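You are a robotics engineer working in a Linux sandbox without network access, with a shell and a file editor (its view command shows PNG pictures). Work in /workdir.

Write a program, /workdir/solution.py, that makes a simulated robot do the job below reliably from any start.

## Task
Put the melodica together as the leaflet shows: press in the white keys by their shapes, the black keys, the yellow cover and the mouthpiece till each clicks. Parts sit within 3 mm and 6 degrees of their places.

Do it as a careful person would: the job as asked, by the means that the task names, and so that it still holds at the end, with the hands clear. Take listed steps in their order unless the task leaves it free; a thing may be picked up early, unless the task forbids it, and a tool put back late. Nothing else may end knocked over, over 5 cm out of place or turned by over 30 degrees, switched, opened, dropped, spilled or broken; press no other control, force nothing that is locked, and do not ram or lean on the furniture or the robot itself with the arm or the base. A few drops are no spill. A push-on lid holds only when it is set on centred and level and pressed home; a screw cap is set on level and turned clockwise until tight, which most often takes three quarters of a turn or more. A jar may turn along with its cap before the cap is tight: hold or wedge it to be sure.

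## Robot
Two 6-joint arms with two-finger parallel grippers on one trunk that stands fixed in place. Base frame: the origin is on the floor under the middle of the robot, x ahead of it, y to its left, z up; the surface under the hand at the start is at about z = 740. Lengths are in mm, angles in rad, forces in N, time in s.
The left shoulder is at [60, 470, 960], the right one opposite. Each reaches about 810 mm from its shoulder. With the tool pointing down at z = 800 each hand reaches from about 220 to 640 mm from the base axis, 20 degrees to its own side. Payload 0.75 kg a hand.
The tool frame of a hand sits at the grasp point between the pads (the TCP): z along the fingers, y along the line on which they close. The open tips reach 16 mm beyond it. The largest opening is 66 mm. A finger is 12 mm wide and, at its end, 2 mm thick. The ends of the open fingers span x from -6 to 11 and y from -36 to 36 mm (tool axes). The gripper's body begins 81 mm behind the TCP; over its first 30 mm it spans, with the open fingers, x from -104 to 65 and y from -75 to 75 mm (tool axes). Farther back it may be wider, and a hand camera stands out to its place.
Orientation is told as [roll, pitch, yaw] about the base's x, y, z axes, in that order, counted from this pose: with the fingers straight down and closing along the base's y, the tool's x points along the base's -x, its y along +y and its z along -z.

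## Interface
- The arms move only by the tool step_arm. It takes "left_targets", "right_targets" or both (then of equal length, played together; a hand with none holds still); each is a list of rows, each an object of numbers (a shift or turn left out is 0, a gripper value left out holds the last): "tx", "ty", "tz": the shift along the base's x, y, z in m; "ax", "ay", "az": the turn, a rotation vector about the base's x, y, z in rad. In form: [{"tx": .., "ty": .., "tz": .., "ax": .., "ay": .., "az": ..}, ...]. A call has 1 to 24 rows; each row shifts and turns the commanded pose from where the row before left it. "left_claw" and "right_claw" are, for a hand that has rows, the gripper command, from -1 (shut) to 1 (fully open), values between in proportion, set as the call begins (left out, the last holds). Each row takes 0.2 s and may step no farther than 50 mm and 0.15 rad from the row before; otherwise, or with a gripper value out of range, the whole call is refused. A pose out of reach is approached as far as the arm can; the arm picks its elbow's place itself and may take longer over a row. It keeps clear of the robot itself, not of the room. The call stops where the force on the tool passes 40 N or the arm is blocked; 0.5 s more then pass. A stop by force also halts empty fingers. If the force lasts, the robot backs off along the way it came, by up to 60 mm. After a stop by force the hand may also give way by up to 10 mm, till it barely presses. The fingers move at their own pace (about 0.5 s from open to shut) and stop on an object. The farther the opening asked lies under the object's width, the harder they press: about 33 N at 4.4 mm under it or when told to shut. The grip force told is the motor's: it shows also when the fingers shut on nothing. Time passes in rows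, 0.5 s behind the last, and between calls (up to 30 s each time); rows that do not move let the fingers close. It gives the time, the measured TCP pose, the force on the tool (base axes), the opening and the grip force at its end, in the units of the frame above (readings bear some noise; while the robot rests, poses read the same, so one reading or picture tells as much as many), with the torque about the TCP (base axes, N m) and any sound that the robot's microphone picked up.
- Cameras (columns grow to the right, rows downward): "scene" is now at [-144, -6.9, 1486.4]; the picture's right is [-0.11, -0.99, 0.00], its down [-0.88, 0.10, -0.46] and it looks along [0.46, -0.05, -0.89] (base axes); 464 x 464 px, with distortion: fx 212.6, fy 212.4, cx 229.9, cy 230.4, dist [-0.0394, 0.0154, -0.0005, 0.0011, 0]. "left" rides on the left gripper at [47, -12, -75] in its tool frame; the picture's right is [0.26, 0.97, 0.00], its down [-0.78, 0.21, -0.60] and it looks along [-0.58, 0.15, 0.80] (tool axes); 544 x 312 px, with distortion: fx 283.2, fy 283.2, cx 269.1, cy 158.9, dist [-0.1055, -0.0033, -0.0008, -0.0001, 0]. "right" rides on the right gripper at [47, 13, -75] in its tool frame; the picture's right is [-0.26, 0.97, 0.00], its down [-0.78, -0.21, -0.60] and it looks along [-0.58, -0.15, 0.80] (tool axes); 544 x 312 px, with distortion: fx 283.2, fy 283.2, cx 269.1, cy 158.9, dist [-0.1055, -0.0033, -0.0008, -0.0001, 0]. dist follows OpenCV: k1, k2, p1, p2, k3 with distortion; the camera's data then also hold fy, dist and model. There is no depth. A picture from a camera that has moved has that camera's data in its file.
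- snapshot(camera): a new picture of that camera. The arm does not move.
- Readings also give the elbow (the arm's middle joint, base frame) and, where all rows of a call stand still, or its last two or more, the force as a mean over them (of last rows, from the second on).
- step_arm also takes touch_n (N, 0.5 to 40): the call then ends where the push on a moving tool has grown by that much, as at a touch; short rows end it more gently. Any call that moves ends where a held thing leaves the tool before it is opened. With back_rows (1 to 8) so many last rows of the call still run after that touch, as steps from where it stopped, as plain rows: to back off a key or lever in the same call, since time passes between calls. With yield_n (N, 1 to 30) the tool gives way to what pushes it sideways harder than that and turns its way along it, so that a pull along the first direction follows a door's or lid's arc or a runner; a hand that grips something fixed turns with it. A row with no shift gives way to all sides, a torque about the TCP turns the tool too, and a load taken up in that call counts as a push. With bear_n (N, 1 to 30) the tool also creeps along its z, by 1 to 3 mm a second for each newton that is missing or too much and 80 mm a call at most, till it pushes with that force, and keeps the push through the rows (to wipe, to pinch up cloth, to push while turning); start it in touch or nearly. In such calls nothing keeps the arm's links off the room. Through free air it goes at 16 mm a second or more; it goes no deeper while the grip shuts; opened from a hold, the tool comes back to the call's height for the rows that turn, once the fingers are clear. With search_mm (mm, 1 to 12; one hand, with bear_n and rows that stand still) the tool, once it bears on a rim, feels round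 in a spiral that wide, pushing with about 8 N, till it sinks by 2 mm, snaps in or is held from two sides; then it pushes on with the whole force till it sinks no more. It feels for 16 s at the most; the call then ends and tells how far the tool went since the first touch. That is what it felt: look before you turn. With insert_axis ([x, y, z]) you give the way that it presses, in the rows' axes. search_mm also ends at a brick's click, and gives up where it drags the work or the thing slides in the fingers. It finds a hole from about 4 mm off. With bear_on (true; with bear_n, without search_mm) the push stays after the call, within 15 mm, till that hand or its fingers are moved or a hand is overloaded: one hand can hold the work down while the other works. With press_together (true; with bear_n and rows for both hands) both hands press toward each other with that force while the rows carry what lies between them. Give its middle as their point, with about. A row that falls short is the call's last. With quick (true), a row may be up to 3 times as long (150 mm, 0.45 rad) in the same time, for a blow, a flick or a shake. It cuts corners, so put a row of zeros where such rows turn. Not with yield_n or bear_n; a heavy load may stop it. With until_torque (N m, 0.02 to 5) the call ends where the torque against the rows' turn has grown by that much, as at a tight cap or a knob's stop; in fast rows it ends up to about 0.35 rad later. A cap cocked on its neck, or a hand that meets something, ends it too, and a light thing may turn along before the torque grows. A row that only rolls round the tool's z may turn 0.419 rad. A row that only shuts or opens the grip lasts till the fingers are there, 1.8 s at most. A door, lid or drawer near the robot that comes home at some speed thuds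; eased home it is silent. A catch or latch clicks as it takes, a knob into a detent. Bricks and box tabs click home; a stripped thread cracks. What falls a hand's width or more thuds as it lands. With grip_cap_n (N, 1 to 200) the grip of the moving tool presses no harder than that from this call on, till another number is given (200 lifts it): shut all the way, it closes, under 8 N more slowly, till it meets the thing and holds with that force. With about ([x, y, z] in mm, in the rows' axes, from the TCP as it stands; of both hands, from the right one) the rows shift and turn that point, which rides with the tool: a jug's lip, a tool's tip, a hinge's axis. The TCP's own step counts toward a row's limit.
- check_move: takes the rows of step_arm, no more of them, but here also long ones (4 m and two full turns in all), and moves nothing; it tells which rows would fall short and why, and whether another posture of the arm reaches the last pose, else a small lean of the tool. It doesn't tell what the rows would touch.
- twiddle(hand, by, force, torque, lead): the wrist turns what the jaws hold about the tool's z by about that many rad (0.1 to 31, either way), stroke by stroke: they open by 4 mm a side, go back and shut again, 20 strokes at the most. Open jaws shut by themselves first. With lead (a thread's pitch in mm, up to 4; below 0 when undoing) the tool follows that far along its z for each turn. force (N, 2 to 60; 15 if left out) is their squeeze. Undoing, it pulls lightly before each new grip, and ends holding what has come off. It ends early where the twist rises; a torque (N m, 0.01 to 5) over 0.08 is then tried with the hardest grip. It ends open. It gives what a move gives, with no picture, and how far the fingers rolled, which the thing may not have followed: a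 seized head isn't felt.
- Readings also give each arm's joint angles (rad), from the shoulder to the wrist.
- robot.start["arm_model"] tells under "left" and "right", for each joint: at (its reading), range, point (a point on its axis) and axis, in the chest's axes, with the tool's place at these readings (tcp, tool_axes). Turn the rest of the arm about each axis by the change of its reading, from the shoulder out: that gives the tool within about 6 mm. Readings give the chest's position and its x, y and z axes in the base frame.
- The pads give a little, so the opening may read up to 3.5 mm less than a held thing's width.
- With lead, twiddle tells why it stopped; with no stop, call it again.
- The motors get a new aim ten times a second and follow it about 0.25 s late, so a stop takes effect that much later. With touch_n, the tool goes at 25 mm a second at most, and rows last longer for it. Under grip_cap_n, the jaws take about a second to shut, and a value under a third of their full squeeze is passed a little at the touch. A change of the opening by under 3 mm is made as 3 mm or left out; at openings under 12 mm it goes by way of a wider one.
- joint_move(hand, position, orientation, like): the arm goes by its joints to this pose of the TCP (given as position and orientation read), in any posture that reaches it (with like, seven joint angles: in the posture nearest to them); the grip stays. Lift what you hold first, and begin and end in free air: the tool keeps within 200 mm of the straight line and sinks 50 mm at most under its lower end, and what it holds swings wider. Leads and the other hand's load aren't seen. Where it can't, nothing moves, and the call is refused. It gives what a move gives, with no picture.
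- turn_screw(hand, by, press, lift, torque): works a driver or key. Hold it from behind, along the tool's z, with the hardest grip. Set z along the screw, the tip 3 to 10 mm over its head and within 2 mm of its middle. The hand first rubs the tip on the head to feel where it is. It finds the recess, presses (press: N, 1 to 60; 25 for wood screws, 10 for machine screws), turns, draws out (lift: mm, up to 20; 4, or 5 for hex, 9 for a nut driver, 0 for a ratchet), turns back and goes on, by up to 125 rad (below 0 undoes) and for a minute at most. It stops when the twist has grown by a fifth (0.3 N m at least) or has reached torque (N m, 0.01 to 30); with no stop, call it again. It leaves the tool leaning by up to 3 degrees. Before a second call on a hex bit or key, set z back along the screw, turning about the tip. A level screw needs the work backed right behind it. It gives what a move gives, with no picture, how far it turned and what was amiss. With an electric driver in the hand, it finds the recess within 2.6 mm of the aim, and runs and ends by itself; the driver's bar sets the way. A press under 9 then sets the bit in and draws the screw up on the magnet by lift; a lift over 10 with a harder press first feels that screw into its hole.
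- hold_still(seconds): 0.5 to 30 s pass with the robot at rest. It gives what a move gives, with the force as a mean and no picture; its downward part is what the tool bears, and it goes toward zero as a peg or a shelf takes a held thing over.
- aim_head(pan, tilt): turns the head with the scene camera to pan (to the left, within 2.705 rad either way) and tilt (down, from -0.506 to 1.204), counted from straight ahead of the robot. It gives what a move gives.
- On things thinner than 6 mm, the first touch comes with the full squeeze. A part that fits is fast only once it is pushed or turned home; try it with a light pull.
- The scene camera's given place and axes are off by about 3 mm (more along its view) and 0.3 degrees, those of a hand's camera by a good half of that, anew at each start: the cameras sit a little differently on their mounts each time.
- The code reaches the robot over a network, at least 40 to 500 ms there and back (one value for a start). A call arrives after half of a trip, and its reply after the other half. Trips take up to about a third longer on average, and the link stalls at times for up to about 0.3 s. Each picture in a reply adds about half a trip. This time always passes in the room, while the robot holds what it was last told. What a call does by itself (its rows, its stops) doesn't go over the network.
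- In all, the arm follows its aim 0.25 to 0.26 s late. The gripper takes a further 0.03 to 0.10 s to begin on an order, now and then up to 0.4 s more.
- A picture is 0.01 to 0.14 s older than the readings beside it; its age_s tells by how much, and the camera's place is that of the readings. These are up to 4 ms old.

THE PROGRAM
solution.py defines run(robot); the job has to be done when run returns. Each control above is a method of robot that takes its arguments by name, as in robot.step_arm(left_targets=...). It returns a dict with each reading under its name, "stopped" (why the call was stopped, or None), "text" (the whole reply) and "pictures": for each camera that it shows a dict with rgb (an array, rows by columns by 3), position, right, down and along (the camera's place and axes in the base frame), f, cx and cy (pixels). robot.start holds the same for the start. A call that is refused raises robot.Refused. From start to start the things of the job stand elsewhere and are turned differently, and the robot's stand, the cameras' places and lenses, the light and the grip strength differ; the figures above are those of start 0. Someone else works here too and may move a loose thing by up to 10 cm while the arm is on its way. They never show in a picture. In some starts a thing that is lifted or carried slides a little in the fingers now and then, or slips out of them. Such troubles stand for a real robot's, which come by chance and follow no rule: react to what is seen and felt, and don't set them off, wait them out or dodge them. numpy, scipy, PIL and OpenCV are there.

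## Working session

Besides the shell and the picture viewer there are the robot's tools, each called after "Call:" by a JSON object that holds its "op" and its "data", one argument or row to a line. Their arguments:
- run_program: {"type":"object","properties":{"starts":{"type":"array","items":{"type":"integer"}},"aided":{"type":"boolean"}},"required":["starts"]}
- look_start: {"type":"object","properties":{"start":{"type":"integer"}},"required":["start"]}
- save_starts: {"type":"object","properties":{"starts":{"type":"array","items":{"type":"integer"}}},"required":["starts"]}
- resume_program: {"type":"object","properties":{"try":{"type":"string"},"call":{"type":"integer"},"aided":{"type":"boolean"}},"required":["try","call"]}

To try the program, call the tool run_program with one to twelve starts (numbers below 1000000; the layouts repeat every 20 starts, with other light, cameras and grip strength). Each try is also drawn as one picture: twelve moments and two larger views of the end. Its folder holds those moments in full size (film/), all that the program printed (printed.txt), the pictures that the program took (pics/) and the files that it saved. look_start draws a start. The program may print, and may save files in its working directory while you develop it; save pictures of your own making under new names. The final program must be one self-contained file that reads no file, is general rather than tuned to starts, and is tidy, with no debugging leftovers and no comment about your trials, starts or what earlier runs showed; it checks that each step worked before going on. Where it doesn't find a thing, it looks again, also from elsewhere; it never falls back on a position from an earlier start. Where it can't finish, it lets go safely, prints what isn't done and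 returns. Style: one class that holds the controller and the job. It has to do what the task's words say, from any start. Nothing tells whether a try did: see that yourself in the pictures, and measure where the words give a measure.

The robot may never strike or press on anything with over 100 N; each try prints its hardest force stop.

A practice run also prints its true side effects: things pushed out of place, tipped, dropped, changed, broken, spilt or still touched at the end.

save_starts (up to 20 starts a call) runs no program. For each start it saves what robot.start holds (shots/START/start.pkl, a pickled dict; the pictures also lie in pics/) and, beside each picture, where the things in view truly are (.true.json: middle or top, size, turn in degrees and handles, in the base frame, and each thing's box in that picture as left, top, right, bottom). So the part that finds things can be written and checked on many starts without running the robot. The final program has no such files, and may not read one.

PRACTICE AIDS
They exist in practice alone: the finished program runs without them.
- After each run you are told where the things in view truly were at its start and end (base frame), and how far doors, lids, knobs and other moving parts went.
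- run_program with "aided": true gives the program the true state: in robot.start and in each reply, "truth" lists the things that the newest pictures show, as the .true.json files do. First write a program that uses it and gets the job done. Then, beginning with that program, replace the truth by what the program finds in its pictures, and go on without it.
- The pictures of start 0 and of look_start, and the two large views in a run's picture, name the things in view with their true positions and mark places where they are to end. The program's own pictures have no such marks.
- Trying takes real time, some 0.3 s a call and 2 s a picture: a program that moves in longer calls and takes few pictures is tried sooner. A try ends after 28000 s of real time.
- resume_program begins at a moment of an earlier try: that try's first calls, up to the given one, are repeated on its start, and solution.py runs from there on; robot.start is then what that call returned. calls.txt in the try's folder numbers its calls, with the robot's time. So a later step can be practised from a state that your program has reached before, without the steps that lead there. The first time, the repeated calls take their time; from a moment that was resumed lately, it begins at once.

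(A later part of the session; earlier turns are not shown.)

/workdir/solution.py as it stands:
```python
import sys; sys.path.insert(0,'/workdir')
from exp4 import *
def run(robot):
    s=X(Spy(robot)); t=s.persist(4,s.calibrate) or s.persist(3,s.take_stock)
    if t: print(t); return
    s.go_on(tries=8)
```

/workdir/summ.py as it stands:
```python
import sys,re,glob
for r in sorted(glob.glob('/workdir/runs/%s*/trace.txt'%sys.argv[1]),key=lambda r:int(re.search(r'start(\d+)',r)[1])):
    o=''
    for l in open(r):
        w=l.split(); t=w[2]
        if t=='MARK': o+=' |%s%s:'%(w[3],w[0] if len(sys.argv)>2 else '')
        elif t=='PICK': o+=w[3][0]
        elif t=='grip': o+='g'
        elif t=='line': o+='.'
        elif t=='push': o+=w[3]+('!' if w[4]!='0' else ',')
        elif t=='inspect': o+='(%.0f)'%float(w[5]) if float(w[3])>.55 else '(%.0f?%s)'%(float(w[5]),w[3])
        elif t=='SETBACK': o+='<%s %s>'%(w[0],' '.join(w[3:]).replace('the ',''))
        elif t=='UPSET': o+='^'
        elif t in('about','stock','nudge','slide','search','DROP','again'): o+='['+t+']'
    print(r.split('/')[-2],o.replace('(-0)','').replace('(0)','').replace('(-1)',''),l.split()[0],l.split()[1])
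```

Call:
{"op": "run_program", "data": {
  "starts": [101,105,108,112,113,114]
}}

```text
start 101: the program ran to its end; ended at 1435 s after 1122 calls; force stops 0; side effects: none; picture: runs/040_start101/film.png
truly, at the start (base frame, mm): melodica body middle [453.0, -18.0, 758.0], turned -90.0 degrees; white melodica key middle [329.0, -365.0, 758.0], turned -91.0 degrees; white melodica key middle [417.0, -183.0, 750.0], turned -90.0 degrees; white melodica key middle [470.0, -321.0, 758.0], turned -91.0 degrees; white melodica key middle [335.0, -430.0, 758.0], turned -95.0 degrees; white melodica key middle [330.0, -275.0, 758.0], turned -91.0 degrees; white melodica key middle [469.0, -366.0, 758.0], turned -91.0 degrees; white melodica key middle [471.0, -231.0, 758.0], turned -91.0 degrees; white melodica key middle [330.0, -320.0, 758.0], turned -91.0 degrees; white melodica key middle [620.0, -394.0, 750.0], turned 146.0 degrees; white melodica key middle [470.0, -276.0, 758.0], turned -91.0 degrees; black melodica key middle [428.0, 423.0, 763.0], turned -95.0 degrees; black melodica key middle [424.0, 378.0, 763.0], turned -95.0 degrees; black melodica key middle [420.0, 334.0, 763.0], turned -95.0 degrees; black melodica key middle [435.0, 196.0, 745.0], turned 5.0 degrees; black melodica key middle [557.0, 439.0, 749.0], turned 84.0 degrees
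truly, at the end (base frame, mm): melodica body middle [453.0, -8.0, 758.0], turned -89.0 degrees; white melodica key middle [445.0, 24.0, 765.0], turned -89.0 degrees; white melodica key middle [446.0, -19.0, 765.0], turned -89.0 degrees; white melodica key middle [447.0, -105.0, 766.0], turned -89.0 degrees; white melodica key middle [444.0, 88.0, 766.0], turned -89.0 degrees; white melodica key middle [445.0, 2.0, 766.0], turned -89.0 degrees; white melodica key middle [447.0, -84.0, 766.0], turned -89.0 degrees; white melodica key middle [445.0, 45.0, 766.0], turned -89.0 degrees; white melodica key middle [447.0, -62.0, 765.0], turned -89.0 degrees; white melodica key middle [444.0, 67.0, 766.0], turned -89.0 degrees; white melodica key middle [446.0, -41.0, 766.0], turned -89.0 degrees; black melodica key middle [468.0, 13.0, 770.0], turned -89.0 degrees; black melodica key middle [467.0, 56.0, 770.0], turned -89.0 degrees; black melodica key middle [467.0, 78.0, 770.0], turned -89.0 degrees; black melodica key middle [469.0, -8.0, 770.0], turned -89.0 degrees; black melodica key middle [470.0, -94.0, 770.0], turned -89.0 degrees
All parts are in place.

start 105: the program ran to its end; ended at 1771 s after 1169 calls; force stops 0; side effects: none; picture: runs/040_start105/film.png
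truly, at the start (base frame, mm): melodica body middle [422.0, 69.0, 758.0], turned 96.0 degrees; white melodica key middle [352.0, -384.0, 758.0], turned -85.0 degrees; white melodica key middle [340.0, -249.0, 758.0], turned -85.0 degrees; white melodica key middle [487.0, -326.0, 758.0], turned -85.0 degrees; white melodica key middle [356.0, -429.0, 758.0], turned -85.0 degrees; white melodica key middle [243.0, -312.0, 750.0], turned 0.0 degrees; white melodica key middle [491.0, -371.0, 758.0], turned -85.0 degrees; white melodica key middle [479.0, -237.0, 758.0], turned -85.0 degrees; white melodica key middle [348.0, -339.0, 758.0], turned -85.0 degrees; white melodica key middle [335.0, -527.0, 750.0], turned 75.0 degrees; white melodica key middle [483.0, -282.0, 758.0], turned -85.0 degrees; black melodica key middle [446.0, 420.0, 745.0], turned -162.0 degrees; black melodica key middle [285.0, 335.0, 745.0], turned -40.0 degrees; black melodica key middle [562.0, 302.0, 763.0], turned -63.0 degrees; black melodica key middle [611.0, 280.0, 750.0], turned 32.0 degrees; black melodica key middle [574.0, 433.0, 750.0], turned 147.0 degrees
truly, at the end (base frame, mm): melodica body middle [420.0, 75.0, 758.0], turned 97.0 degrees; white melodica key middle [432.0, 44.0, 766.0], turned 97.0 degrees; white melodica key middle [437.0, 1.0, 766.0], turned 97.0 degrees; white melodica key middle [434.0, 23.0, 766.0], turned 97.0 degrees; white melodica key middle [421.0, 129.0, 766.0], turned 97.0 degrees; white melodica key middle [419.0, 151.0, 766.0], turned 97.0 degrees; white melodica key middle [429.0, 65.0, 766.0], turned 97.0 degrees; white melodica key middle [424.0, 108.0, 766.0], turned 97.0 degrees; white melodica key middle [439.0, -20.0, 766.0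], turned 97.0 degrees; white melodica key middle [427.0, 87.0, 766.0], turned 97.0 degrees; white melodica key middle [416.0, 172.0, 765.0], turned 97.0 degrees; black melodica key middle [405.0, 73.0, 770.0], turned 97.0 degrees; black melodica key middle [416.0, -12.0, 770.0], turned 97.0 degrees; black melodica key middle [394.0, 159.0, 770.0], turned 97.0 degrees; black melodica key middle [397.0, 137.0, 770.0], turned 97.0 degrees; black melodica key middle [413.0, 9.0, 770.0], turned 97.0 degrees
All parts are in place.

start 108: the program ran to its end; ended at 1335 s after 1009 calls; force stops 2, the hardest at 40 N; side effects: none; picture: runs/040_start108/film.png
truly, at the start (base frame, mm): melodica body middle [453.0, -18.0, 758.0], turned -90.0 degrees; white melodica key middle [311.0, -391.0, 758.0], turned -84.0 degrees; white melodica key middle [297.0, -257.0, 758.0], turned -84.0 degrees; white melodica key middle [472.0, -327.0, 759.0], turned 101.0 degrees; white melodica key middle [399.0, -547.0, 750.0], turned 92.0 degrees; white melodica key middle [302.0, -302.0, 758.0], turned -84.0 degrees; white melodica key middle [451.0, -377.0, 758.0], turned -84.0 degrees; white melodica key middle [437.0, -243.0, 758.0], turned -84.0 degrees; white melodica key middle [288.0, -357.0, 758.0], turned -85.0 degrees; white melodica key middle [592.0, -461.0, 750.0], turned -157.0 degrees; white melodica key middle [441.0, -288.0, 758.0], turned -84.0 degrees; black melodica key middle [396.0, 466.0, 745.0], turned 126.0 degrees; black melodica key middle [364.0, 355.0, 745.0], turned -36.0 degrees; black melodica key middle [435.0, 295.0, 763.0], turned -90.0 degrees; black melodica key middle [460.0, 219.0, 747.0], turned -90.0 degrees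; black melodica key middle [646.0, 447.0, 745.0], turned -128.0 degrees
truly, at the end (base frame, mm): melodica body middle [444.0, -29.0, 758.0], turned -89.0 degrees; white melodica key middle [437.0, -83.0, 766.0], turned -89.0 degrees; white melodica key middle [435.0, 46.0, 766.0], turned -89.0 degrees; white melodica key middle [437.0, -62.0, 766.0], turned -89.0 degrees; white melodica key middle [436.0, 3.0, 766.0], turned -89.0 degrees; white melodica key middle [438.0, -105.0, 766.0], turned -89.0 degrees; white melodica key middle [436.0, -40.0, 766.0], turned -89.0 degrees; white melodica key middle [435.0, 24.0, 766.0], turned -89.0 degrees; white melodica key middle [435.0, 67.0, 765.0], turned -89.0 degrees; white melodica key middle [436.0, -19.0, 766.0], turned -89.0 degrees; white melodica key middle [438.0, -126.0, 766.0], turned -89.0 degrees; black melodica key middle [459.0, -8.0, 770.0], turned -89.0 degrees; black melodica key middle [459.0, -29.0, 770.0], turned -89.0 degrees; black melodica key middle [459.0, 35.0, 770.0], turned -89.0 degrees; black melodica key middle [460.0, -94.0, 770.0], turned -89.0 degrees; black melodica key middle [460.0, -51.0, 770.0], turned -89.0 degrees
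All parts are in place.

start 112: the program ran to its end; ended at 1619 s after 1016 calls; force stops 0; side effects: none; picture: runs/040_start112/film.png
truly, at the start (base frame, mm): melodica body middle [466.0, -67.0, 758.0], turned -91.0 degrees; white melodica key middle [332.0, -405.0, 758.0], turned -91.0 degrees; white melodica key middle [335.0, -270.0, 758.0], turned -91.0 degrees; white melodica key middle [522.0, -357.0, 756.0], turned -92.0 degrees; white melodica key middle [332.0, -450.0, 758.0], turned -91.0 degrees; white melodica key middle [334.0, -315.0, 758.0], turned -91.0 degrees; white melodica key middle [492.0, -424.0, 759.0], turned 86.0 degrees; white melodica key middle [475.0, -273.0, 758.0], turned -91.0 degrees; white melodica key middle [333.0, -360.0, 758.0], turned -91.0 degrees; white melodica key middle [432.0, -548.0, 750.0], turned -139.0 degrees; white melodica key middle [474.0, -318.0, 758.0], turned -91.0 degrees; black melodica key middle [491.0, 374.0, 763.0], turned -88.0 degrees; black melodica key middle [492.0, 329.0, 763.0], turned -88.0 degrees; black melodica key middle [354.0, 275.0, 745.0], turned 25.0 degrees; black melodica key middle [385.0, 169.0, 745.0], turned 86.0 degrees; black melodica key middle [587.0, 377.0, 763.0], turned -88.0 degrees
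truly, at the end (base frame, mm): melodica body middle [449.0, -66.0, 758.0], turned -90.0 degrees; white melodica key middle [442.0, 30.0, 766.0], turned -90.0 degrees; white melodica key middle [441.0, -77.0, 766.0], turned -90.0 degrees; white melodica key middle [441.0, -99.0, 766.0], turned -90.0 degrees; white melodica key middle [441.0, -120.0, 766.0], turned -90.0 degrees; white melodica key middle [441.0, -142.0, 766.0], turned -90.0 degrees; white melodica key middle [441.0, -56.0, 766.0], turned -90.0 degrees; white melodica key middle [441.0, -13.0, 765.0], turned -90.0 degrees; white melodica key middle [441.0, -34.0, 765.0], turned -90.0 degrees; white melodica key middle [441.0, 9.0, 766.0], turned -90.0 degrees; white melodica key middle [441.0, -163.0, 766.0], turned -90.0 degrees; black melodica key middle [464.0, -45.0, 770.0], turned -90.0 degrees; black melodica key middle [465.0, -2.0, 770.0], turned -90.0 degrees; black melodica key middle [464.0, -131.0, 770.0], turned -90.0 degrees; black melodica key middle [465.0, -66.0, 770.0], turned -90.0 degrees; black melodica key middle [464.0, -88.0, 771.0], turned -90.0 degrees
All parts are in place.

start 113: the program ran to its end; ended at 1577 s after 1085 calls; force stops 0; side effects: none; picture: runs/040_start113/film.png
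truly, at the start (base frame, mm): melodica body middle [497.0, -35.0, 758.0], turned -85.0 degrees; white melodica key middle [322.0, -357.0, 758.0], turned -89.0 degrees; white melodica key middle [319.0, -222.0, 758.0], turned -89.0 degrees; white melodica key middle [461.0, -309.0, 758.0], turned -89.0 degrees; white melodica key middle [358.0, -528.0, 750.0], turned -155.0 degrees; white melodica key middle [320.0, -267.0, 758.0], turned -89.0 degrees; white melodica key middle [462.0, -354.0, 758.0], turned -89.0 degrees; white melodica key middle [459.0, -219.0, 758.0], turned -89.0 degrees; white melodica key middle [321.0, -312.0, 758.0], turned -89.0 degrees; white melodica key middle [586.0, -525.0, 750.0], turned -111.0 degrees; white melodica key middle [460.0, -264.0, 758.0], turned -89.0 degrees; black melodica key middle [341.0, 394.0, 745.0], turned -27.0 degrees; black melodica key middle [464.0, 288.0, 763.0], turned -77.0 degrees; black melodica key middle [366.0, 264.0, 745.0], turned 175.0 degrees; black melodica key middle [512.0, 233.0, 750.0], turned -166.0 degrees; black melodica key middle [600.0, 420.0, 745.0], turned 90.0 degrees
truly, at the end (base frame, mm): melodica body middle [504.0, -40.0, 758.0], turned -84.0 degrees; white melodica key middle [486.0, 55.0, 766.0], turned -84.0 degrees; white melodica key middle [495.0, -30.0, 765.0], turned -84.0 degrees; white melodica key middle [505.0, -137.0, 766.0], turned -84.0 degrees; white melodica key middle [493.0, -9.0, 765.0], turned -84.0 degrees; white melodica key middle [488.0, 34.0, 766.0], turned -84.0 degrees; white melodica key middle [503.0, -116.0, 766.0], turned -84.0 degrees; white melodica key middle [490.0, 13.0, 766.0], turned -84.0 degrees; white melodica key middle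 [501.0, -94.0, 766.0], turned -84.0 degrees; white melodica key middle [497.0, -52.0, 766.0], turned -84.0 degrees; white melodica key middle [499.0, -73.0, 765.0], turned -84.0 degrees; black melodica key middle [519.0, -39.0, 770.0], turned -84.0 degrees; black melodica key middle [510.0, 47.0, 770.0], turned -84.0 degrees; black melodica key middle [512.0, 26.0, 770.0], turned -84.0 degrees; black melodica key middle [521.0, -60.0, 770.0], turned -84.0 degrees; black melodica key middle [517.0, -17.0, 770.0], turned -84.0 degrees
All parts are in place.

start 114: the program ran to its end; ended at 1485 s after 988 calls; force stops 0; side effects: none; picture: runs/040_start114/film.png
truly, at the start (base frame, mm): melodica body middle [403.0, -118.0, 758.0], turned -90.0 degrees; white melodica key middle [305.0, -468.0, 758.0], turned -85.0 degrees; white melodica key middle [294.0, -333.0, 758.0], turned -85.0 degrees; white melodica key middle [543.0, -415.0, 750.0], turned 7.0 degrees; white melodica key middle [317.0, -614.0, 750.0], turned -152.0 degrees; white melodica key middle [297.0, -378.0, 758.0], turned -85.0 degrees; white melodica key middle [445.0, -456.0, 758.0], turned -85.0 degrees; white melodica key middle [433.0, -321.0, 758.0], turned -85.0 degrees; white melodica key middle [301.0, -423.0, 758.0], turned -85.0 degrees; white melodica key middle [421.0, -522.0, 758.0], turned 130.0 degrees; white melodica key middle [437.0, -366.0, 758.0], turned -85.0 degrees; black melodica key middle [407.0, 323.0, 763.0], turned -85.0 degrees; black melodica key middle [411.0, 278.0, 763.0], turned -85.0 degrees; black melodica key middle [302.0, 170.0, 745.0], turned 13.0 degrees; black melodica key middle [380.0, 87.0, 745.0], turned 150.0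 degrees; black melodica key middle [471.0, 356.0, 749.0], turned 95.0 degrees
truly, at the end (base frame, mm): melodica body middle [398.0, -119.0, 758.0], turned -90.0 degrees; white melodica key middle [390.0, -173.0, 766.0], turned -90.0 degrees; white melodica key middle [390.0, -130.0, 766.0], turned -90.0 degrees; white melodica key middle [391.0, -215.0, 766.0], turned -90.0 degrees; white melodica key middle [390.0, -22.0, 765.0], turned -90.0 degrees; white melodica key middle [391.0, -194.0, 765.0], turned -90.0 degrees; white melodica key middle [390.0, -108.0, 766.0], turned -90.0 degrees; white melodica key middle [390.0, -65.0, 766.0], turned -90.0 degrees; white melodica key middle [390.0, -87.0, 765.0], turned -90.0 degrees; white melodica key middle [390.0, -44.0, 766.0], turned -90.0 degrees; white melodica key middle [390.0, -151.0, 766.0], turned -90.0 degrees; black melodica key middle [413.0, -54.0, 770.0], turned -90.0 degrees; black melodica key middle [413.0, -183.0, 770.0], turned -90.0 degrees; black melodica key middle [414.0, -97.0, 770.0], turned -90.0 degrees; black melodica key middle [413.0, -119.0, 770.0], turned -90.0 degrees; black melodica key middle [413.0, -140.0, 770.0], turned -90.0 degrees
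All parts are in place.
```

```bash
cd /workdir && python summ.py 040 x
```

```text
040_start101 [stock] |0#119:Lgg..12,(9)12! |1#174:Mgg....7,12! |2#223:Rg..12! |3#253:Lgg......12,(9)12,17! |4#317:Mg.........7,12! |5#360:Mg...........7,12! |6#404:Rg.......7,12! |7#439:Lg..7,12,(7)12! |8#482:Mg..12! |9#509:Rg..7,12,12,(7)12! |10#552:bg.7,12,17,(3)12!(1) |11#594:bg........................<#652 part did not find its seat> |11#653:.............7,12,.7,12,17,(2)12!(2) |12#707:bg.....7,12,(2)12! |13#753:bgg...7,(5)12! |14#811:bgg..12,(4)12! |15#872:bgg............7,(6)12! |16#949:bgg...7,12,17,(3)12! |17#1008:cg...7,12,(2)12,17!(1) |18#1052:[slide][again]mg.......7,12! |19#1120: #1120 t1428
040_start105 [stock] |0#127:Lg....7,12,(6)12! |1#171:Mg..12,17,(3)12! |2#210:Rg......7,12,17! |3#245:Lg....7,12,12,(7)12,17! |4#294:Mg..12,17,(3)12! |5#336:Mgg..7,12! |6#383:Rgg..7,12! |7#432:Lgg.7,(6)12! |8#487:Mgg..7,12! |9#533:Rgg.......7,12,......12,(9)12,17! |10#614:bgg..7,(4)12! |11#675:bgg......7,12,(4)12!(1) |12#743:bg...........7,12!(1) |13#792:bggg..7,12,17,(1)12!(1) |14#867:b<#872 part is not where it was> |14#872:[about]bggg..7,12! |15#945:bggg....7,12! |16#1011:bggg..12! |17#1073:cg..12,(2)12!(1) |18#1113:mgg..7,12!(1) |19#1167: #1167 t1764
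040_start108 [stock] |0#126:Lgg.7,12,12,(8)12! |1#184:Mgg...7,12! |2#230:Rg...7,12! |3#263:Lg......7,12,.7,^12,(9)12,17! |4#315:Mg..7,12! |5#348:Mg..7,12! |6#378:Rg...7,12! |7#410:Lg..12,(9)12! |8#448:Mg..7,12! |9#478:Rg..7,12,(6)12! |10#519:bg.7,(5)12!(1) |11#560:bg..7,12! |12#591:bgg..........7,12! |13#660:bgg..7,(-2)12! |14#719:bgg...7,12!(1) |15#768:bgg..7,(5)12!(1) |16#824:[nudge]g[about]bgg..7,(5)12!(1) |17#909:cg..........7,12,(2)12! |18#964:mg...7,12,12,^17,^23! |19#1007: #1007 t1329
040_start112 [stock] |0#124:Lgg......7,12,(6)12! |1#188:Mg........7,12! |2#229:Rg..7,12! |3#260:Lg..........7,12,(6)12,17! |4#317:Mg.....7,12! |5#353:Mg.....7,12! |6#387:Rg..7,12! |7#419:Lg.......7,12,(7)12!(1) |8#470:Mg..7,12! |9#501:Rg...7,12,(6)12! |10#542:bg......7,12!(1) |11#577:bg................7,(-2) |12#644:bg..7,(6)12! |13#691:bgg......7,(5)12! |14#756:bgg.7,12!(1) |15#803:bgg...7,(4)12! |16#863:bgg..7,(4)12! |17#919:cg..7,(2)12,17,23,(2)12!(1) |18#974:mg..7,12! |19#1014: #1014 t1609
040_start113 [stock] |0#126:Lgg..7,12,12,(7)12,17! |1#188:Mgg.7,12! |2#234:Rg....12! |3#267:Lg...........7,(6)12,17! |4#326:Mg......7,12! |5#362:Mg.7,12! |6#391:Rg..7,12! |7#421:Lg..7,12,(6)12! |8#462:Mg..7,12! |9#492:Rg..7,12,12,(8)12! |10#534:bg..7,12,(5)12!(1) |11#577:bgg...7,(5)12!(2) |12#636:bgg.......7,(5)12! |13#701:bgg..7,(3)12!(1) |14#759:bgg............12,(3)12! |15#834:bgg..7,(5)12!(1) |16#894:bgg.7,(4)12! |17#950:cg..........7,(1)12! |18#1005:[slide][again]mg..............7,12! |19#1083: #1083 t1570
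040_start114 [stock] |0#130:Lg....7,12,(4)12! |1#172:Mg....7,12! |2#206:Rg..7,12! |3#236:Lg....12,(6)12! |4#276:Mg....7,12! |5#312:Mg.7,12! |6#339:Rg..12! |7#366:Lg..7,(6)12!(1) |8#405:Mg..7,12! |9#436:Rg..7,12,12,(7)12! |10#480:bg...............7,12,(2)12! |11#540:b^<#542 left hand was stopped on its way> |11#542:[about]bgg..7,(1)12! |12#611:bgg..7,12,(5)12! |13#668:bgg.7,12,(5)12! |14#723:bgg......7,12! |15#774:[slide][again]bgg.7,12,(5)12! |16#850:bgg...7,12,17!(1) |17#899:cg..7,12,17,(3)12!(1) |18#941:mg......7,12! |19#986: #986 t1478
```

```bash
cd /workdir && cat build.py && ls && wc -l src/*
```

```text
import glob,re,sys,ast
s=''.join(open(f).read() for f in sorted(glob.glob('/workdir/src/p*.py')))
L=[l for l in s.split('\n') if not re.match(r'\s*(if \w+: )?self\.note\(',l)]
s='\n'.join(L)
assert 'note(' not in s and not re.search(r'\bU\b',s)
ast.parse(s)
open(sys.argv[1] if len(sys.argv)>1 else '/workdir/solution.py','w').write(s)
print(len(L),'lines; longest',max(map(len,L)))
__pycache__
a1.py
a10.py
a2.py
a3.py
a4.py
a5.py
a6.py
a7.py
a8.py
a9.py
b1.py
b2.py
b3.py
b4.py
b5.py
b6.py
b7.py
b8.py
b9.py
bias.py
build.py
c1.py
c10.py
c11.py
c12.py
c13.py
c14.py
c15.py
c2.py
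c3.py
c4.py
c5.py
c6.py
c7.py
c8.py
c9.py
cr.py
d1.py
d2.py
d3.py
d4.py
d5.py
d6.py
d7.py
d8.py
d9.py
dev.py
devlib.py
drift.py
drop.py
e1.py
e2.py
e3.py
e4.py
e5.py
e6.py
e7.py
e8.py
e9.py
e_.py
ed.py
exp1.py
exp2.py
exp3.py
exp4.py
exp5.py
f1.py
full.py
hyst.pkl
i1.py
k1.py
k2.py
k3.py
k4.py
k5.py
m1.py
m2.py
m3.py
mock.py
mock0.py
mont.py
pics
plot.py
r1.py
runs
sh.py
sheet.py
shots
show.py
slides.py
solution.py
src
start0
summ.py
tr.sh
util.py
v
z1.py
z2.py
z3.py
z4.py
   326 src/p1_geometry.py
   179 src/p2_models.py
   316 src/p3_vision.py
   283 src/p4_finding.py
   130 src/p4g_grasps.py
   493 src/p5_controller.py
   141 src/p6_survey.py
   183 src/p7_planning.py
   216 src/p8_handling.py
   406 src/p9_fitting.py
  2673 total
```

```bash
cd /workdir && python summ.py 040 x 2>&1 | tail -80; ls runs/040_start101 runs/040_start101/film
```

```text
040_start101 [stock] |0#119:Lgg..12,(9)12! |1#174:Mgg....7,12! |2#223:Rg..12! |3#253:Lgg......12,(9)12,17! |4#317:Mg.........7,12! |5#360:Mg...........7,12! |6#404:Rg.......7,12! |7#439:Lg..7,12,(7)12! |8#482:Mg..12! |9#509:Rg..7,12,12,(7)12! |10#552:bg.7,12,17,(3)12!(1) |11#594:bg........................<#652 part did not find its seat> |11#653:.............7,12,.7,12,17,(2)12!(2) |12#707:bg.....7,12,(2)12! |13#753:bgg...7,(5)12! |14#811:bgg..12,(4)12! |15#872:bgg............7,(6)12! |16#949:bgg...7,12,17,(3)12! |17#1008:cg...7,12,(2)12,17!(1) |18#1052:[slide][again]mg.......7,12! |19#1120: #1120 t1428
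040_start105 [stock] |0#127:Lg....7,12,(6)12! |1#171:Mg..12,17,(3)12! |2#210:Rg......7,12,17! |3#245:Lg....7,12,12,(7)12,17! |4#294:Mg..12,17,(3)12! |5#336:Mgg..7,12! |6#383:Rgg..7,12! |7#432:Lgg.7,(6)12! |8#487:Mgg..7,12! |9#533:Rgg.......7,12,......12,(9)12,17! |10#614:bgg..7,(4)12! |11#675:bgg......7,12,(4)12!(1) |12#743:bg...........7,12!(1) |13#792:bggg..7,12,17,(1)12!(1) |14#867:b<#872 part is not where it was> |14#872:[about]bggg..7,12! |15#945:bggg....7,12! |16#1011:bggg..12! |17#1073:cg..12,(2)12!(1) |18#1113:mgg..7,12!(1) |19#1167: #1167 t1764
040_start108 [stock] |0#126:Lgg.7,12,12,(8)12! |1#184:Mgg...7,12! |2#230:Rg...7,12! |3#263:Lg......7,12,.7,^12,(9)12,17! |4#315:Mg..7,12! |5#348:Mg..7,12! |6#378:Rg...7,12! |7#410:Lg..12,(9)12! |8#448:Mg..7,12! |9#478:Rg..7,12,(6)12! |10#519:bg.7,(5)12!(1) |11#560:bg..7,12! |12#591:bgg..........7,12! |13#660:bgg..7,(-2)12! |14#719:bgg...7,12!(1) |15#768:bgg..7,(5)12!(1) |16#824:[nudge]g[about]bgg..7,(5)12!(1) |17#909:cg..........7,12,(2)12! |18#964:mg...7,12,12,^17,^23! |19#1007: #1007 t1329
040_start112 [stock] |0#124:Lgg......7,12,(6)12! |1#188:Mg........7,12! |2#229:Rg..7,12! |3#260:Lg..........7,12,(6)12,17! |4#317:Mg.....7,12! |5#353:Mg.....7,12! |6#387:Rg..7,12! |7#419:Lg.......7,12,(7)12!(1) |8#470:Mg..7,12! |9#501:Rg...7,12,(6)12! |10#542:bg......7,12!(1) |11#577:bg................7,(-2) |12#644:bg..7,(6)12! |13#691:bgg......7,(5)12! |14#756:bgg.7,12!(1) |15#803:bgg...7,(4)12! |16#863:bgg..7,(4)12! |17#919:cg..7,(2)12,17,23,(2)12!(1) |18#974:mg..7,12! |19#1014: #1014 t1609
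040_start113 [stock] |0#126:Lgg..7,12,12,(7)12,17! |1#188:Mgg.7,12! |2#234:Rg....12! |3#267:Lg...........7,(6)12,17! |4#326:Mg......7,12! |5#362:Mg.7,12! |6#391:Rg..7,12! |7#421:Lg..7,12,(6)12! |8#462:Mg..7,12! |9#492:Rg..7,12,12,(8)12! |10#534:bg..7,12,(5)12!(1) |11#577:bgg...7,(5)12!(2) |12#636:bgg.......7,(5)12! |13#701:bgg..7,(3)12!(1) |14#759:bgg............12,(3)12! |15#834:bgg..7,(5)12!(1) |16#894:bgg.7,(4)12! |17#950:cg..........7,(1)12! |18#1005:[slide][again]mg..............7,12! |19#1083: #1083 t1570
040_start114 [stock] |0#130:Lg....7,12,(4)12! |1#172:Mg....7,12! |2#206:Rg..7,12! |3#236:Lg....12,(6)12! |4#276:Mg....7,12! |5#312:Mg.7,12! |6#339:Rg..12! |7#366:Lg..7,(6)12!(1) |8#405:Mg..7,12! |9#436:Rg..7,12,12,(7)12! |10#480:bg...............7,12,(2)12! |11#540:b^<#542 left hand was stopped on its way> |11#542:[about]bgg..7,(1)12! |12#611:bgg..7,12,(5)12! |13#668:bgg.7,12,(5)12! |14#723:bgg......7,12! |15#774:[slide][again]bgg.7,12,(5)12! |16#850:bgg...7,12,17!(1) |17#899:cg..7,12,17,(3)12!(1) |18#941:mg......7,12! |19#986: #986 t1478
runs/040_start101:
calls.txt
d
film
film.png
pics
printed.txt
scan.pkl
setbacks.txt
solution.py
st
texts.txt
trace.txt

runs/040_start101/film:
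00_0s.png
01_49s.png
02_84s.png
03_139s.png
04_235s.png
05_363s.png
06_502s.png
07_689s.png
08_849s.png
09_1046s.png
10_1225s.png
11_1435s.png
```

View /workdir/runs/040_start108/film.png

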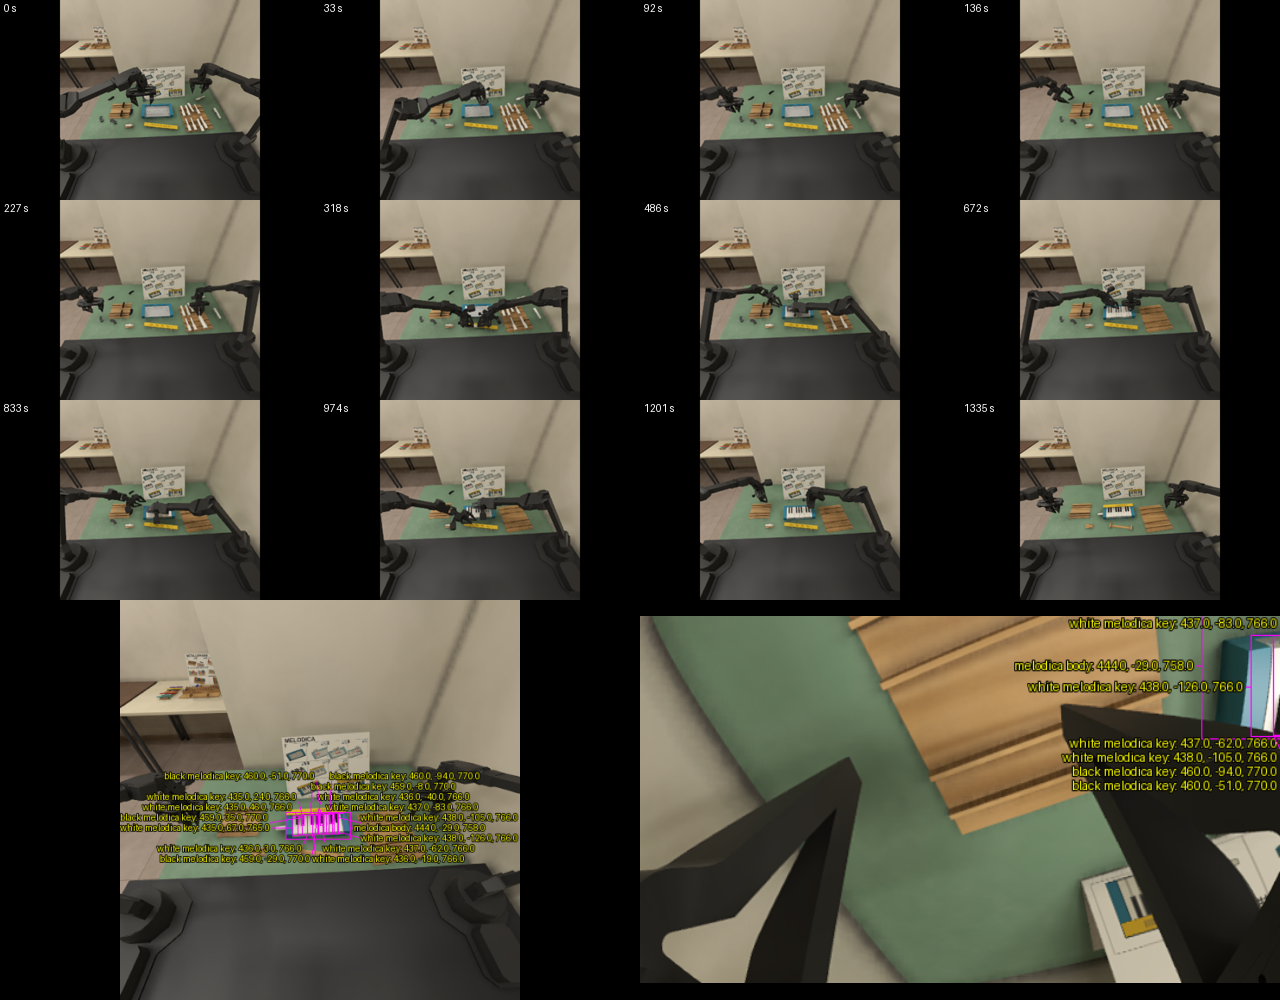

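```bash
cd /workdir && python build.py && cp solution.py v/built_040.py && python -c "
import importlib.util,sys
spec=importlib.util.spec_from_file_location('s','/workdir/solution.py');m=importlib.util.module_from_spec(spec);spec.loader.exec_module(m);print(m.run)" && head -60 solution.py
```

```text
2651 lines; longest 134
<function run at 0x7f175a94d080>
"""Assemble the melodica with two arms, guided by model fits in the camera pictures.

Lengths are in mm and angles in rad; a pose is a 4 x 4 matrix. The body's frame
has x from the mouthpiece end along the keyboard, y toward the back wall and z
up from the table. Each part's frame lies parallel to it once the part is home.
"""
import collections
import contextlib
import functools
import itertools
from types import SimpleNamespace as Record

import cv2
import numpy as np
from scipy.linalg import block_diag
from scipy.sparse.csgraph import connected_components, dijkstra
from scipy.spatial import ConvexHull, cKDTree
from scipy.spatial.transform import Rotation

cv2.setNumThreads(1)
norm = np.linalg.norm
DEG = np.pi / 180
UP = np.array([0.0, 0.0, 1.0])
HANDS = ("left", "right")
OTHER = {"left": "right", "right": "left"}
SIDE = {"left": 1.0, "right": -1.0}


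class Setback(Exception):
    """A step did not work and has to be tried anew."""


# ---------------------------------------------------------------- poses

def pose(shift=(0, 0, 0), turn=(0, 0, 0)):
    """A pose from a shift and a rotation vector or matrix."""
    turn = np.asarray(turn, float)
    result = np.eye(4)
    result[:3, :3] = turn if turn.ndim == 2 else cv2.Rodrigues(turn)[0]
    result[:3, 3] = shift
    return result


def inverse(p):
    result = np.zeros_like(p)
    result[..., :3, :3] = np.swapaxes(p[..., :3, :3], -1, -2)
    result[..., :3, 3] = -np.einsum("...ji,...j->...i", p[..., :3, :3], p[..., :3, 3])
    result[..., 3, 3] = 1
    return result


def twist(p):
    """Shift and rotation vector of a pose, as six numbers."""
    r = p[:3, :3]
    sine = np.array([r[2, 1] - r[1, 2], r[0, 2] - r[2, 0], r[1, 0] - r[0, 1]]) / 2
    cosine = (np.trace(r) - 1) / 2
    if cosine < -0.9:
        return np.r_[p[:3, 3], Rotation.from_matrix(r).as_rotvec()]
    size = norm(sine) + 1e-15
    return np.r_[p[:3, 3], sine * np.arctan2(size, cosine) / size]
```

Call:
{"op": "run_program", "data": {
  "starts": [116,117,118,119]
}}

```text
start 116: the program ran to its end; ended at 1920 s after 1346 calls; force stops 0; side effects: none; picture: runs/041_start116/film.png
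truly, at the start (base frame, mm): melodica body middle [493.0, -29.0, 758.0], turned 73.0 degrees; white melodica key middle [392.0, -413.0, 758.0], turned -88.0 degrees; white melodica key middle [388.0, -278.0, 758.0], turned -88.0 degrees; white melodica key middle [530.0, -364.0, 758.0], turned -88.0 degrees; white melodica key middle [496.0, -564.0, 750.0], turned 4.0 degrees; white melodica key middle [389.0, -323.0, 758.0], turned -88.0 degrees; white melodica key middle [532.0, -409.0, 758.0], turned -88.0 degrees; white melodica key middle [556.0, -272.0, 758.0], turned -96.0 degrees; white melodica key middle [391.0, -368.0, 758.0], turned -88.0 degrees; white melodica key middle [591.0, -509.0, 751.0], turned -88.0 degrees; white melodica key middle [529.0, -319.0, 758.0], turned -88.0 degrees; black melodica key middle [476.0, 426.0, 745.0], turned -23.0 degrees; black melodica key middle [472.0, 287.0, 763.0], turned -92.0 degrees; black melodica key middle [470.0, 242.0, 763.0], turned -92.0 degrees; black melodica key middle [469.0, 197.0, 763.0], turned -92.0 degrees; black melodica key middle [690.0, 245.0, 745.0], turned -50.0 degrees
truly, at the end (base frame, mm): melodica body middle [497.0, -30.0, 758.0], turned 74.0 degrees; white melodica key middle [518.0, 20.0, 766.0], turned 74.0 degrees; white melodica key middle [501.0, -42.0, 766.0], turned 74.0 degrees; white melodica key middle [489.0, -84.0, 766.0], turned 74.0 degrees; white melodica key middle [478.0, -125.0, 765.0], turned 74.0 degrees; white melodica key middle [484.0, -105.0, 765.0], turned 74.0 degrees; white melodica key middle [507.0, -22.0, 766.0], turned 74.0 degrees; white melodica key middle [513.0, -1.0, 766.0], turned 74.0 degrees; white melodica key middle [495.0, -63.0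, 766.0], turned 74.0 degrees; white melodica key middle [524.0, 40.0, 766.0], turned 74.0 degrees; white melodica key middle [530.0, 61.0, 765.0], turned 74.0 degrees; black melodica key middle [482.0, -26.0, 770.0], turned 74.0 degrees; black melodica key middle [459.0, -109.0, 770.0], turned 74.0 degrees; black melodica key middle [465.0, -88.0, 770.0], turned 74.0 degrees; black melodica key middle [476.0, -47.0, 770.0], turned 74.0 degrees; black melodica key middle [499.0, 36.0, 770.0], turned 74.0 degrees
All parts are in place.

start 117: the program ran to its end; ended at 1583 s after 1035 calls; force stops 0; side effects: none; picture: runs/041_start117/film.png
truly, at the start (base frame, mm): melodica body middle [403.0, -18.0, 758.0], turned -90.0 degrees; white melodica key middle [276.0, -392.0, 758.0], turned -93.0 degrees; white melodica key middle [283.0, -258.0, 758.0], turned -93.0 degrees; white melodica key middle [418.0, -355.0, 758.0], turned -93.0 degrees; white melodica key middle [294.0, -479.0, 754.0], turned -93.0 degrees; white melodica key middle [280.0, -302.0, 758.0], turned -93.0 degrees; white melodica key middle [415.0, -400.0, 758.0], turned -93.0 degrees; white melodica key middle [422.0, -265.0, 758.0], turned -93.0 degrees; white melodica key middle [278.0, -347.0, 758.0], turned -93.0 degrees; white melodica key middle [579.0, -436.0, 750.0], turned -68.0 degrees; white melodica key middle [420.0, -310.0, 758.0], turned -93.0 degrees; black melodica key middle [278.0, 478.0, 745.0], turned 168.0 degrees; black melodica key middle [401.0, 317.0, 763.0], turned -90.0 degrees; black melodica key middle [362.0, 281.0, 750.0], turned -180.0 degrees; black melodica key middle [434.0, 202.0, 750.0], turned -90.0 degrees; black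 melodica key middle [602.0, 409.0, 745.0], turned 64.0 degrees
truly, at the end (base frame, mm): melodica body middle [404.0, -8.0, 758.0], turned -89.0 degrees; white melodica key middle [397.0, -62.0, 766.0], turned -89.0 degrees; white melodica key middle [398.0, -83.0, 766.0], turned -89.0 degrees; white melodica key middle [398.0, -105.0, 765.0], turned -89.0 degrees; white melodica key middle [395.0, 89.0, 765.0], turned -89.0 degrees; white melodica key middle [395.0, 67.0, 765.0], turned -89.0 degrees; white melodica key middle [397.0, -19.0, 766.0], turned -89.0 degrees; white melodica key middle [396.0, 46.0, 766.0], turned -89.0 degrees; white melodica key middle [396.0, 24.0, 766.0], turned -89.0 degrees; white melodica key middle [396.0, 3.0, 766.0], turned -89.0 degrees; white melodica key middle [397.0, -40.0, 766.0], turned -89.0 degrees; black melodica key middle [419.0, -8.0, 770.0], turned -89.0 degrees; black melodica key middle [418.0, 78.0, 770.0], turned -89.0 degrees; black melodica key middle [419.0, 14.0, 770.0], turned -89.0 degrees; black melodica key middle [420.0, -72.0, 770.0], turned -89.0 degrees; black melodica key middle [420.0, -29.0, 770.0], turned -89.0 degrees
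All parts are in place.

start 118: the program ran to its end; ended at 1787 s after 1087 calls; force stops 0; side effects: none; picture: runs/041_start118/film.png
truly, at the start (base frame, mm): melodica body middle [425.0, -47.0, 758.0], turned 84.0 degrees; white melodica key middle [317.0, -436.0, 758.0], turned 102.0 degrees; white melodica key middle [326.0, -243.0, 758.0], turned -95.0 degrees; white melodica key middle [458.0, -344.0, 758.0], turned -95.0 degrees; white melodica key middle [355.0, -517.0, 750.0], turned 119.0 degrees; white melodica key middle [295.0, -285.0, 758.0], turned 96.0 degrees; white melodica key middle [433.0, -386.0, 758.0], turned 77.0 degrees; white melodica key middle [466.0, -255.0, 758.0], turned -95.0 degrees; white melodica key middle [318.0, -332.0, 758.0], turned -95.0 degrees; white melodica key middle [597.0, -405.0, 750.0], turned -39.0 degrees; white melodica key middle [462.0, -300.0, 758.0], turned -95.0 degrees; black melodica key middle [572.0, 490.0, 745.0], turned -96.0 degrees; black melodica key middle [419.0, 368.0, 763.0], turned 112.0 degrees; black melodica key middle [429.0, 310.0, 763.0], turned -103.0 degrees; black melodica key middle [462.0, 177.0, 745.0], turned 98.0 degrees; black melodica key middle [660.0, 458.0, 745.0], turned 83.0 degrees
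truly, at the end (base frame, mm): melodica body middle [423.0, -56.0, 758.0], turned 84.0 degrees; white melodica key middle [436.0, -3.0, 765.0], turned 84.0 degrees; white melodica key middle [429.0, -67.0, 766.0], turned 84.0 degrees; white melodica key middle [434.0, -24.0, 766.0], turned 84.0 degrees; white melodica key middle [427.0, -89.0, 766.0], turned 84.0 degrees; white melodica key middle [439.0, 18.0, 766.0], turned 84.0 degrees; white melodica key middle [423.0, -131.0, 765.0], turned 84.0 degrees; white melodica key middle [441.0, 40.0, 766.0], turned 84.0 degrees; white melodica key middle [420.0, -153.0, 765.0], turned 84.0 degrees; white melodica key middle [432.0, -46.0, 766.0], turned 84.0 degrees; white melodica key middle [425.0, -110.0, 765.0], turned 84.0 degrees; black melodica key middle [401.0, -118.0, 770.0], turned 84.0 degrees; black melodica key middle [399.0, -140.0, 770.0], turned 84.0 degrees; black melodica key middle [408.0, -54.0, 771.0], turned 84.0 degrees; black melodica key middle [410.0, -33.0, 770.0], turned 84.0 degrees; black melodica key middle [405.0, -75.0, 770.0], turned 84.0 degrees
All parts are in place.

start 119: the program ran to its end; ended at 1548 s after 1033 calls; force stops 0; side effects: none; picture: runs/041_start119/film.png
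truly, at the start (base frame, mm): melodica body middle [452.0, 28.0, 758.0], turned -70.0 degrees; white melodica key middle [292.0, -387.0, 758.0], turned -95.0 degrees; white melodica key middle [322.0, -259.0, 758.0], turned -89.0 degrees; white melodica key middle [435.0, -353.0, 758.0], turned -95.0 degrees; white melodica key middle [369.0, -502.0, 750.0], turned -92.0 degrees; white melodica key middle [299.0, -297.0, 758.0], turned -95.0 degrees; white melodica key middle [431.0, -398.0, 758.0], turned -95.0 degrees; white melodica key middle [454.0, -190.0, 750.0], turned 87.0 degrees; white melodica key middle [296.0, -342.0, 758.0], turned -95.0 degrees; white melodica key middle [614.0, -477.0, 750.0], turned -59.0 degrees; white melodica key middle [439.0, -308.0, 758.0], turned -95.0 degrees; black melodica key middle [310.0, 425.0, 745.0], turned -116.0 degrees; black melodica key middle [426.0, 326.0, 763.0], turned -89.0 degrees; black melodica key middle [427.0, 281.0, 763.0], turned -89.0 degrees; black melodica key middle [428.0, 236.0, 763.0], turned -89.0 degrees; black melodica key middle [538.0, 374.0, 763.0], turned 129.0 degrees
truly, at the end (base frame, mm): melodica body middle [437.0, 46.0, 758.0], turned -68.0 degrees; white melodica key middle [394.0, 133.0, 766.0], turned -68.0 degrees; white melodica key middle [425.0, 53.0, 766.0], turned -68.0 degrees; white melodica key middle [442.0, 13.0, 766.0], turned -68.0 degrees; white melodica key middle [449.0, -7.0, 766.0], turned -68.0 degrees; white melodica key middle [434.0, 33.0, 765.0], turned -68.0 degrees; white melodica key middle [458.0, -27.0, 766.0], turned -68.0 degrees; white melodica key middle [465.0, -47.0, 765.0], turned -68.0 degrees; white melodica key middle [418.0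, 73.0, 766.0], turned -68.0 degrees; white melodica key middle [402.0, 113.0, 765.0], turned -68.0 degrees; white melodica key middle [410.0, 93.0, 765.0], turned -68.0 degrees; black melodica key middle [459.0, 32.0, 770.0], turned -68.0 degrees; black melodica key middle [443.0, 72.0, 770.0], turned -68.0 degrees; black melodica key middle [427.0, 111.0, 770.0], turned -68.0 degrees; black melodica key middle [419.0, 131.0, 770.0], turned -68.0 degrees; black melodica key middle [451.0, 52.0, 770.0], turned -68.0 degrees
All parts are in place.
```

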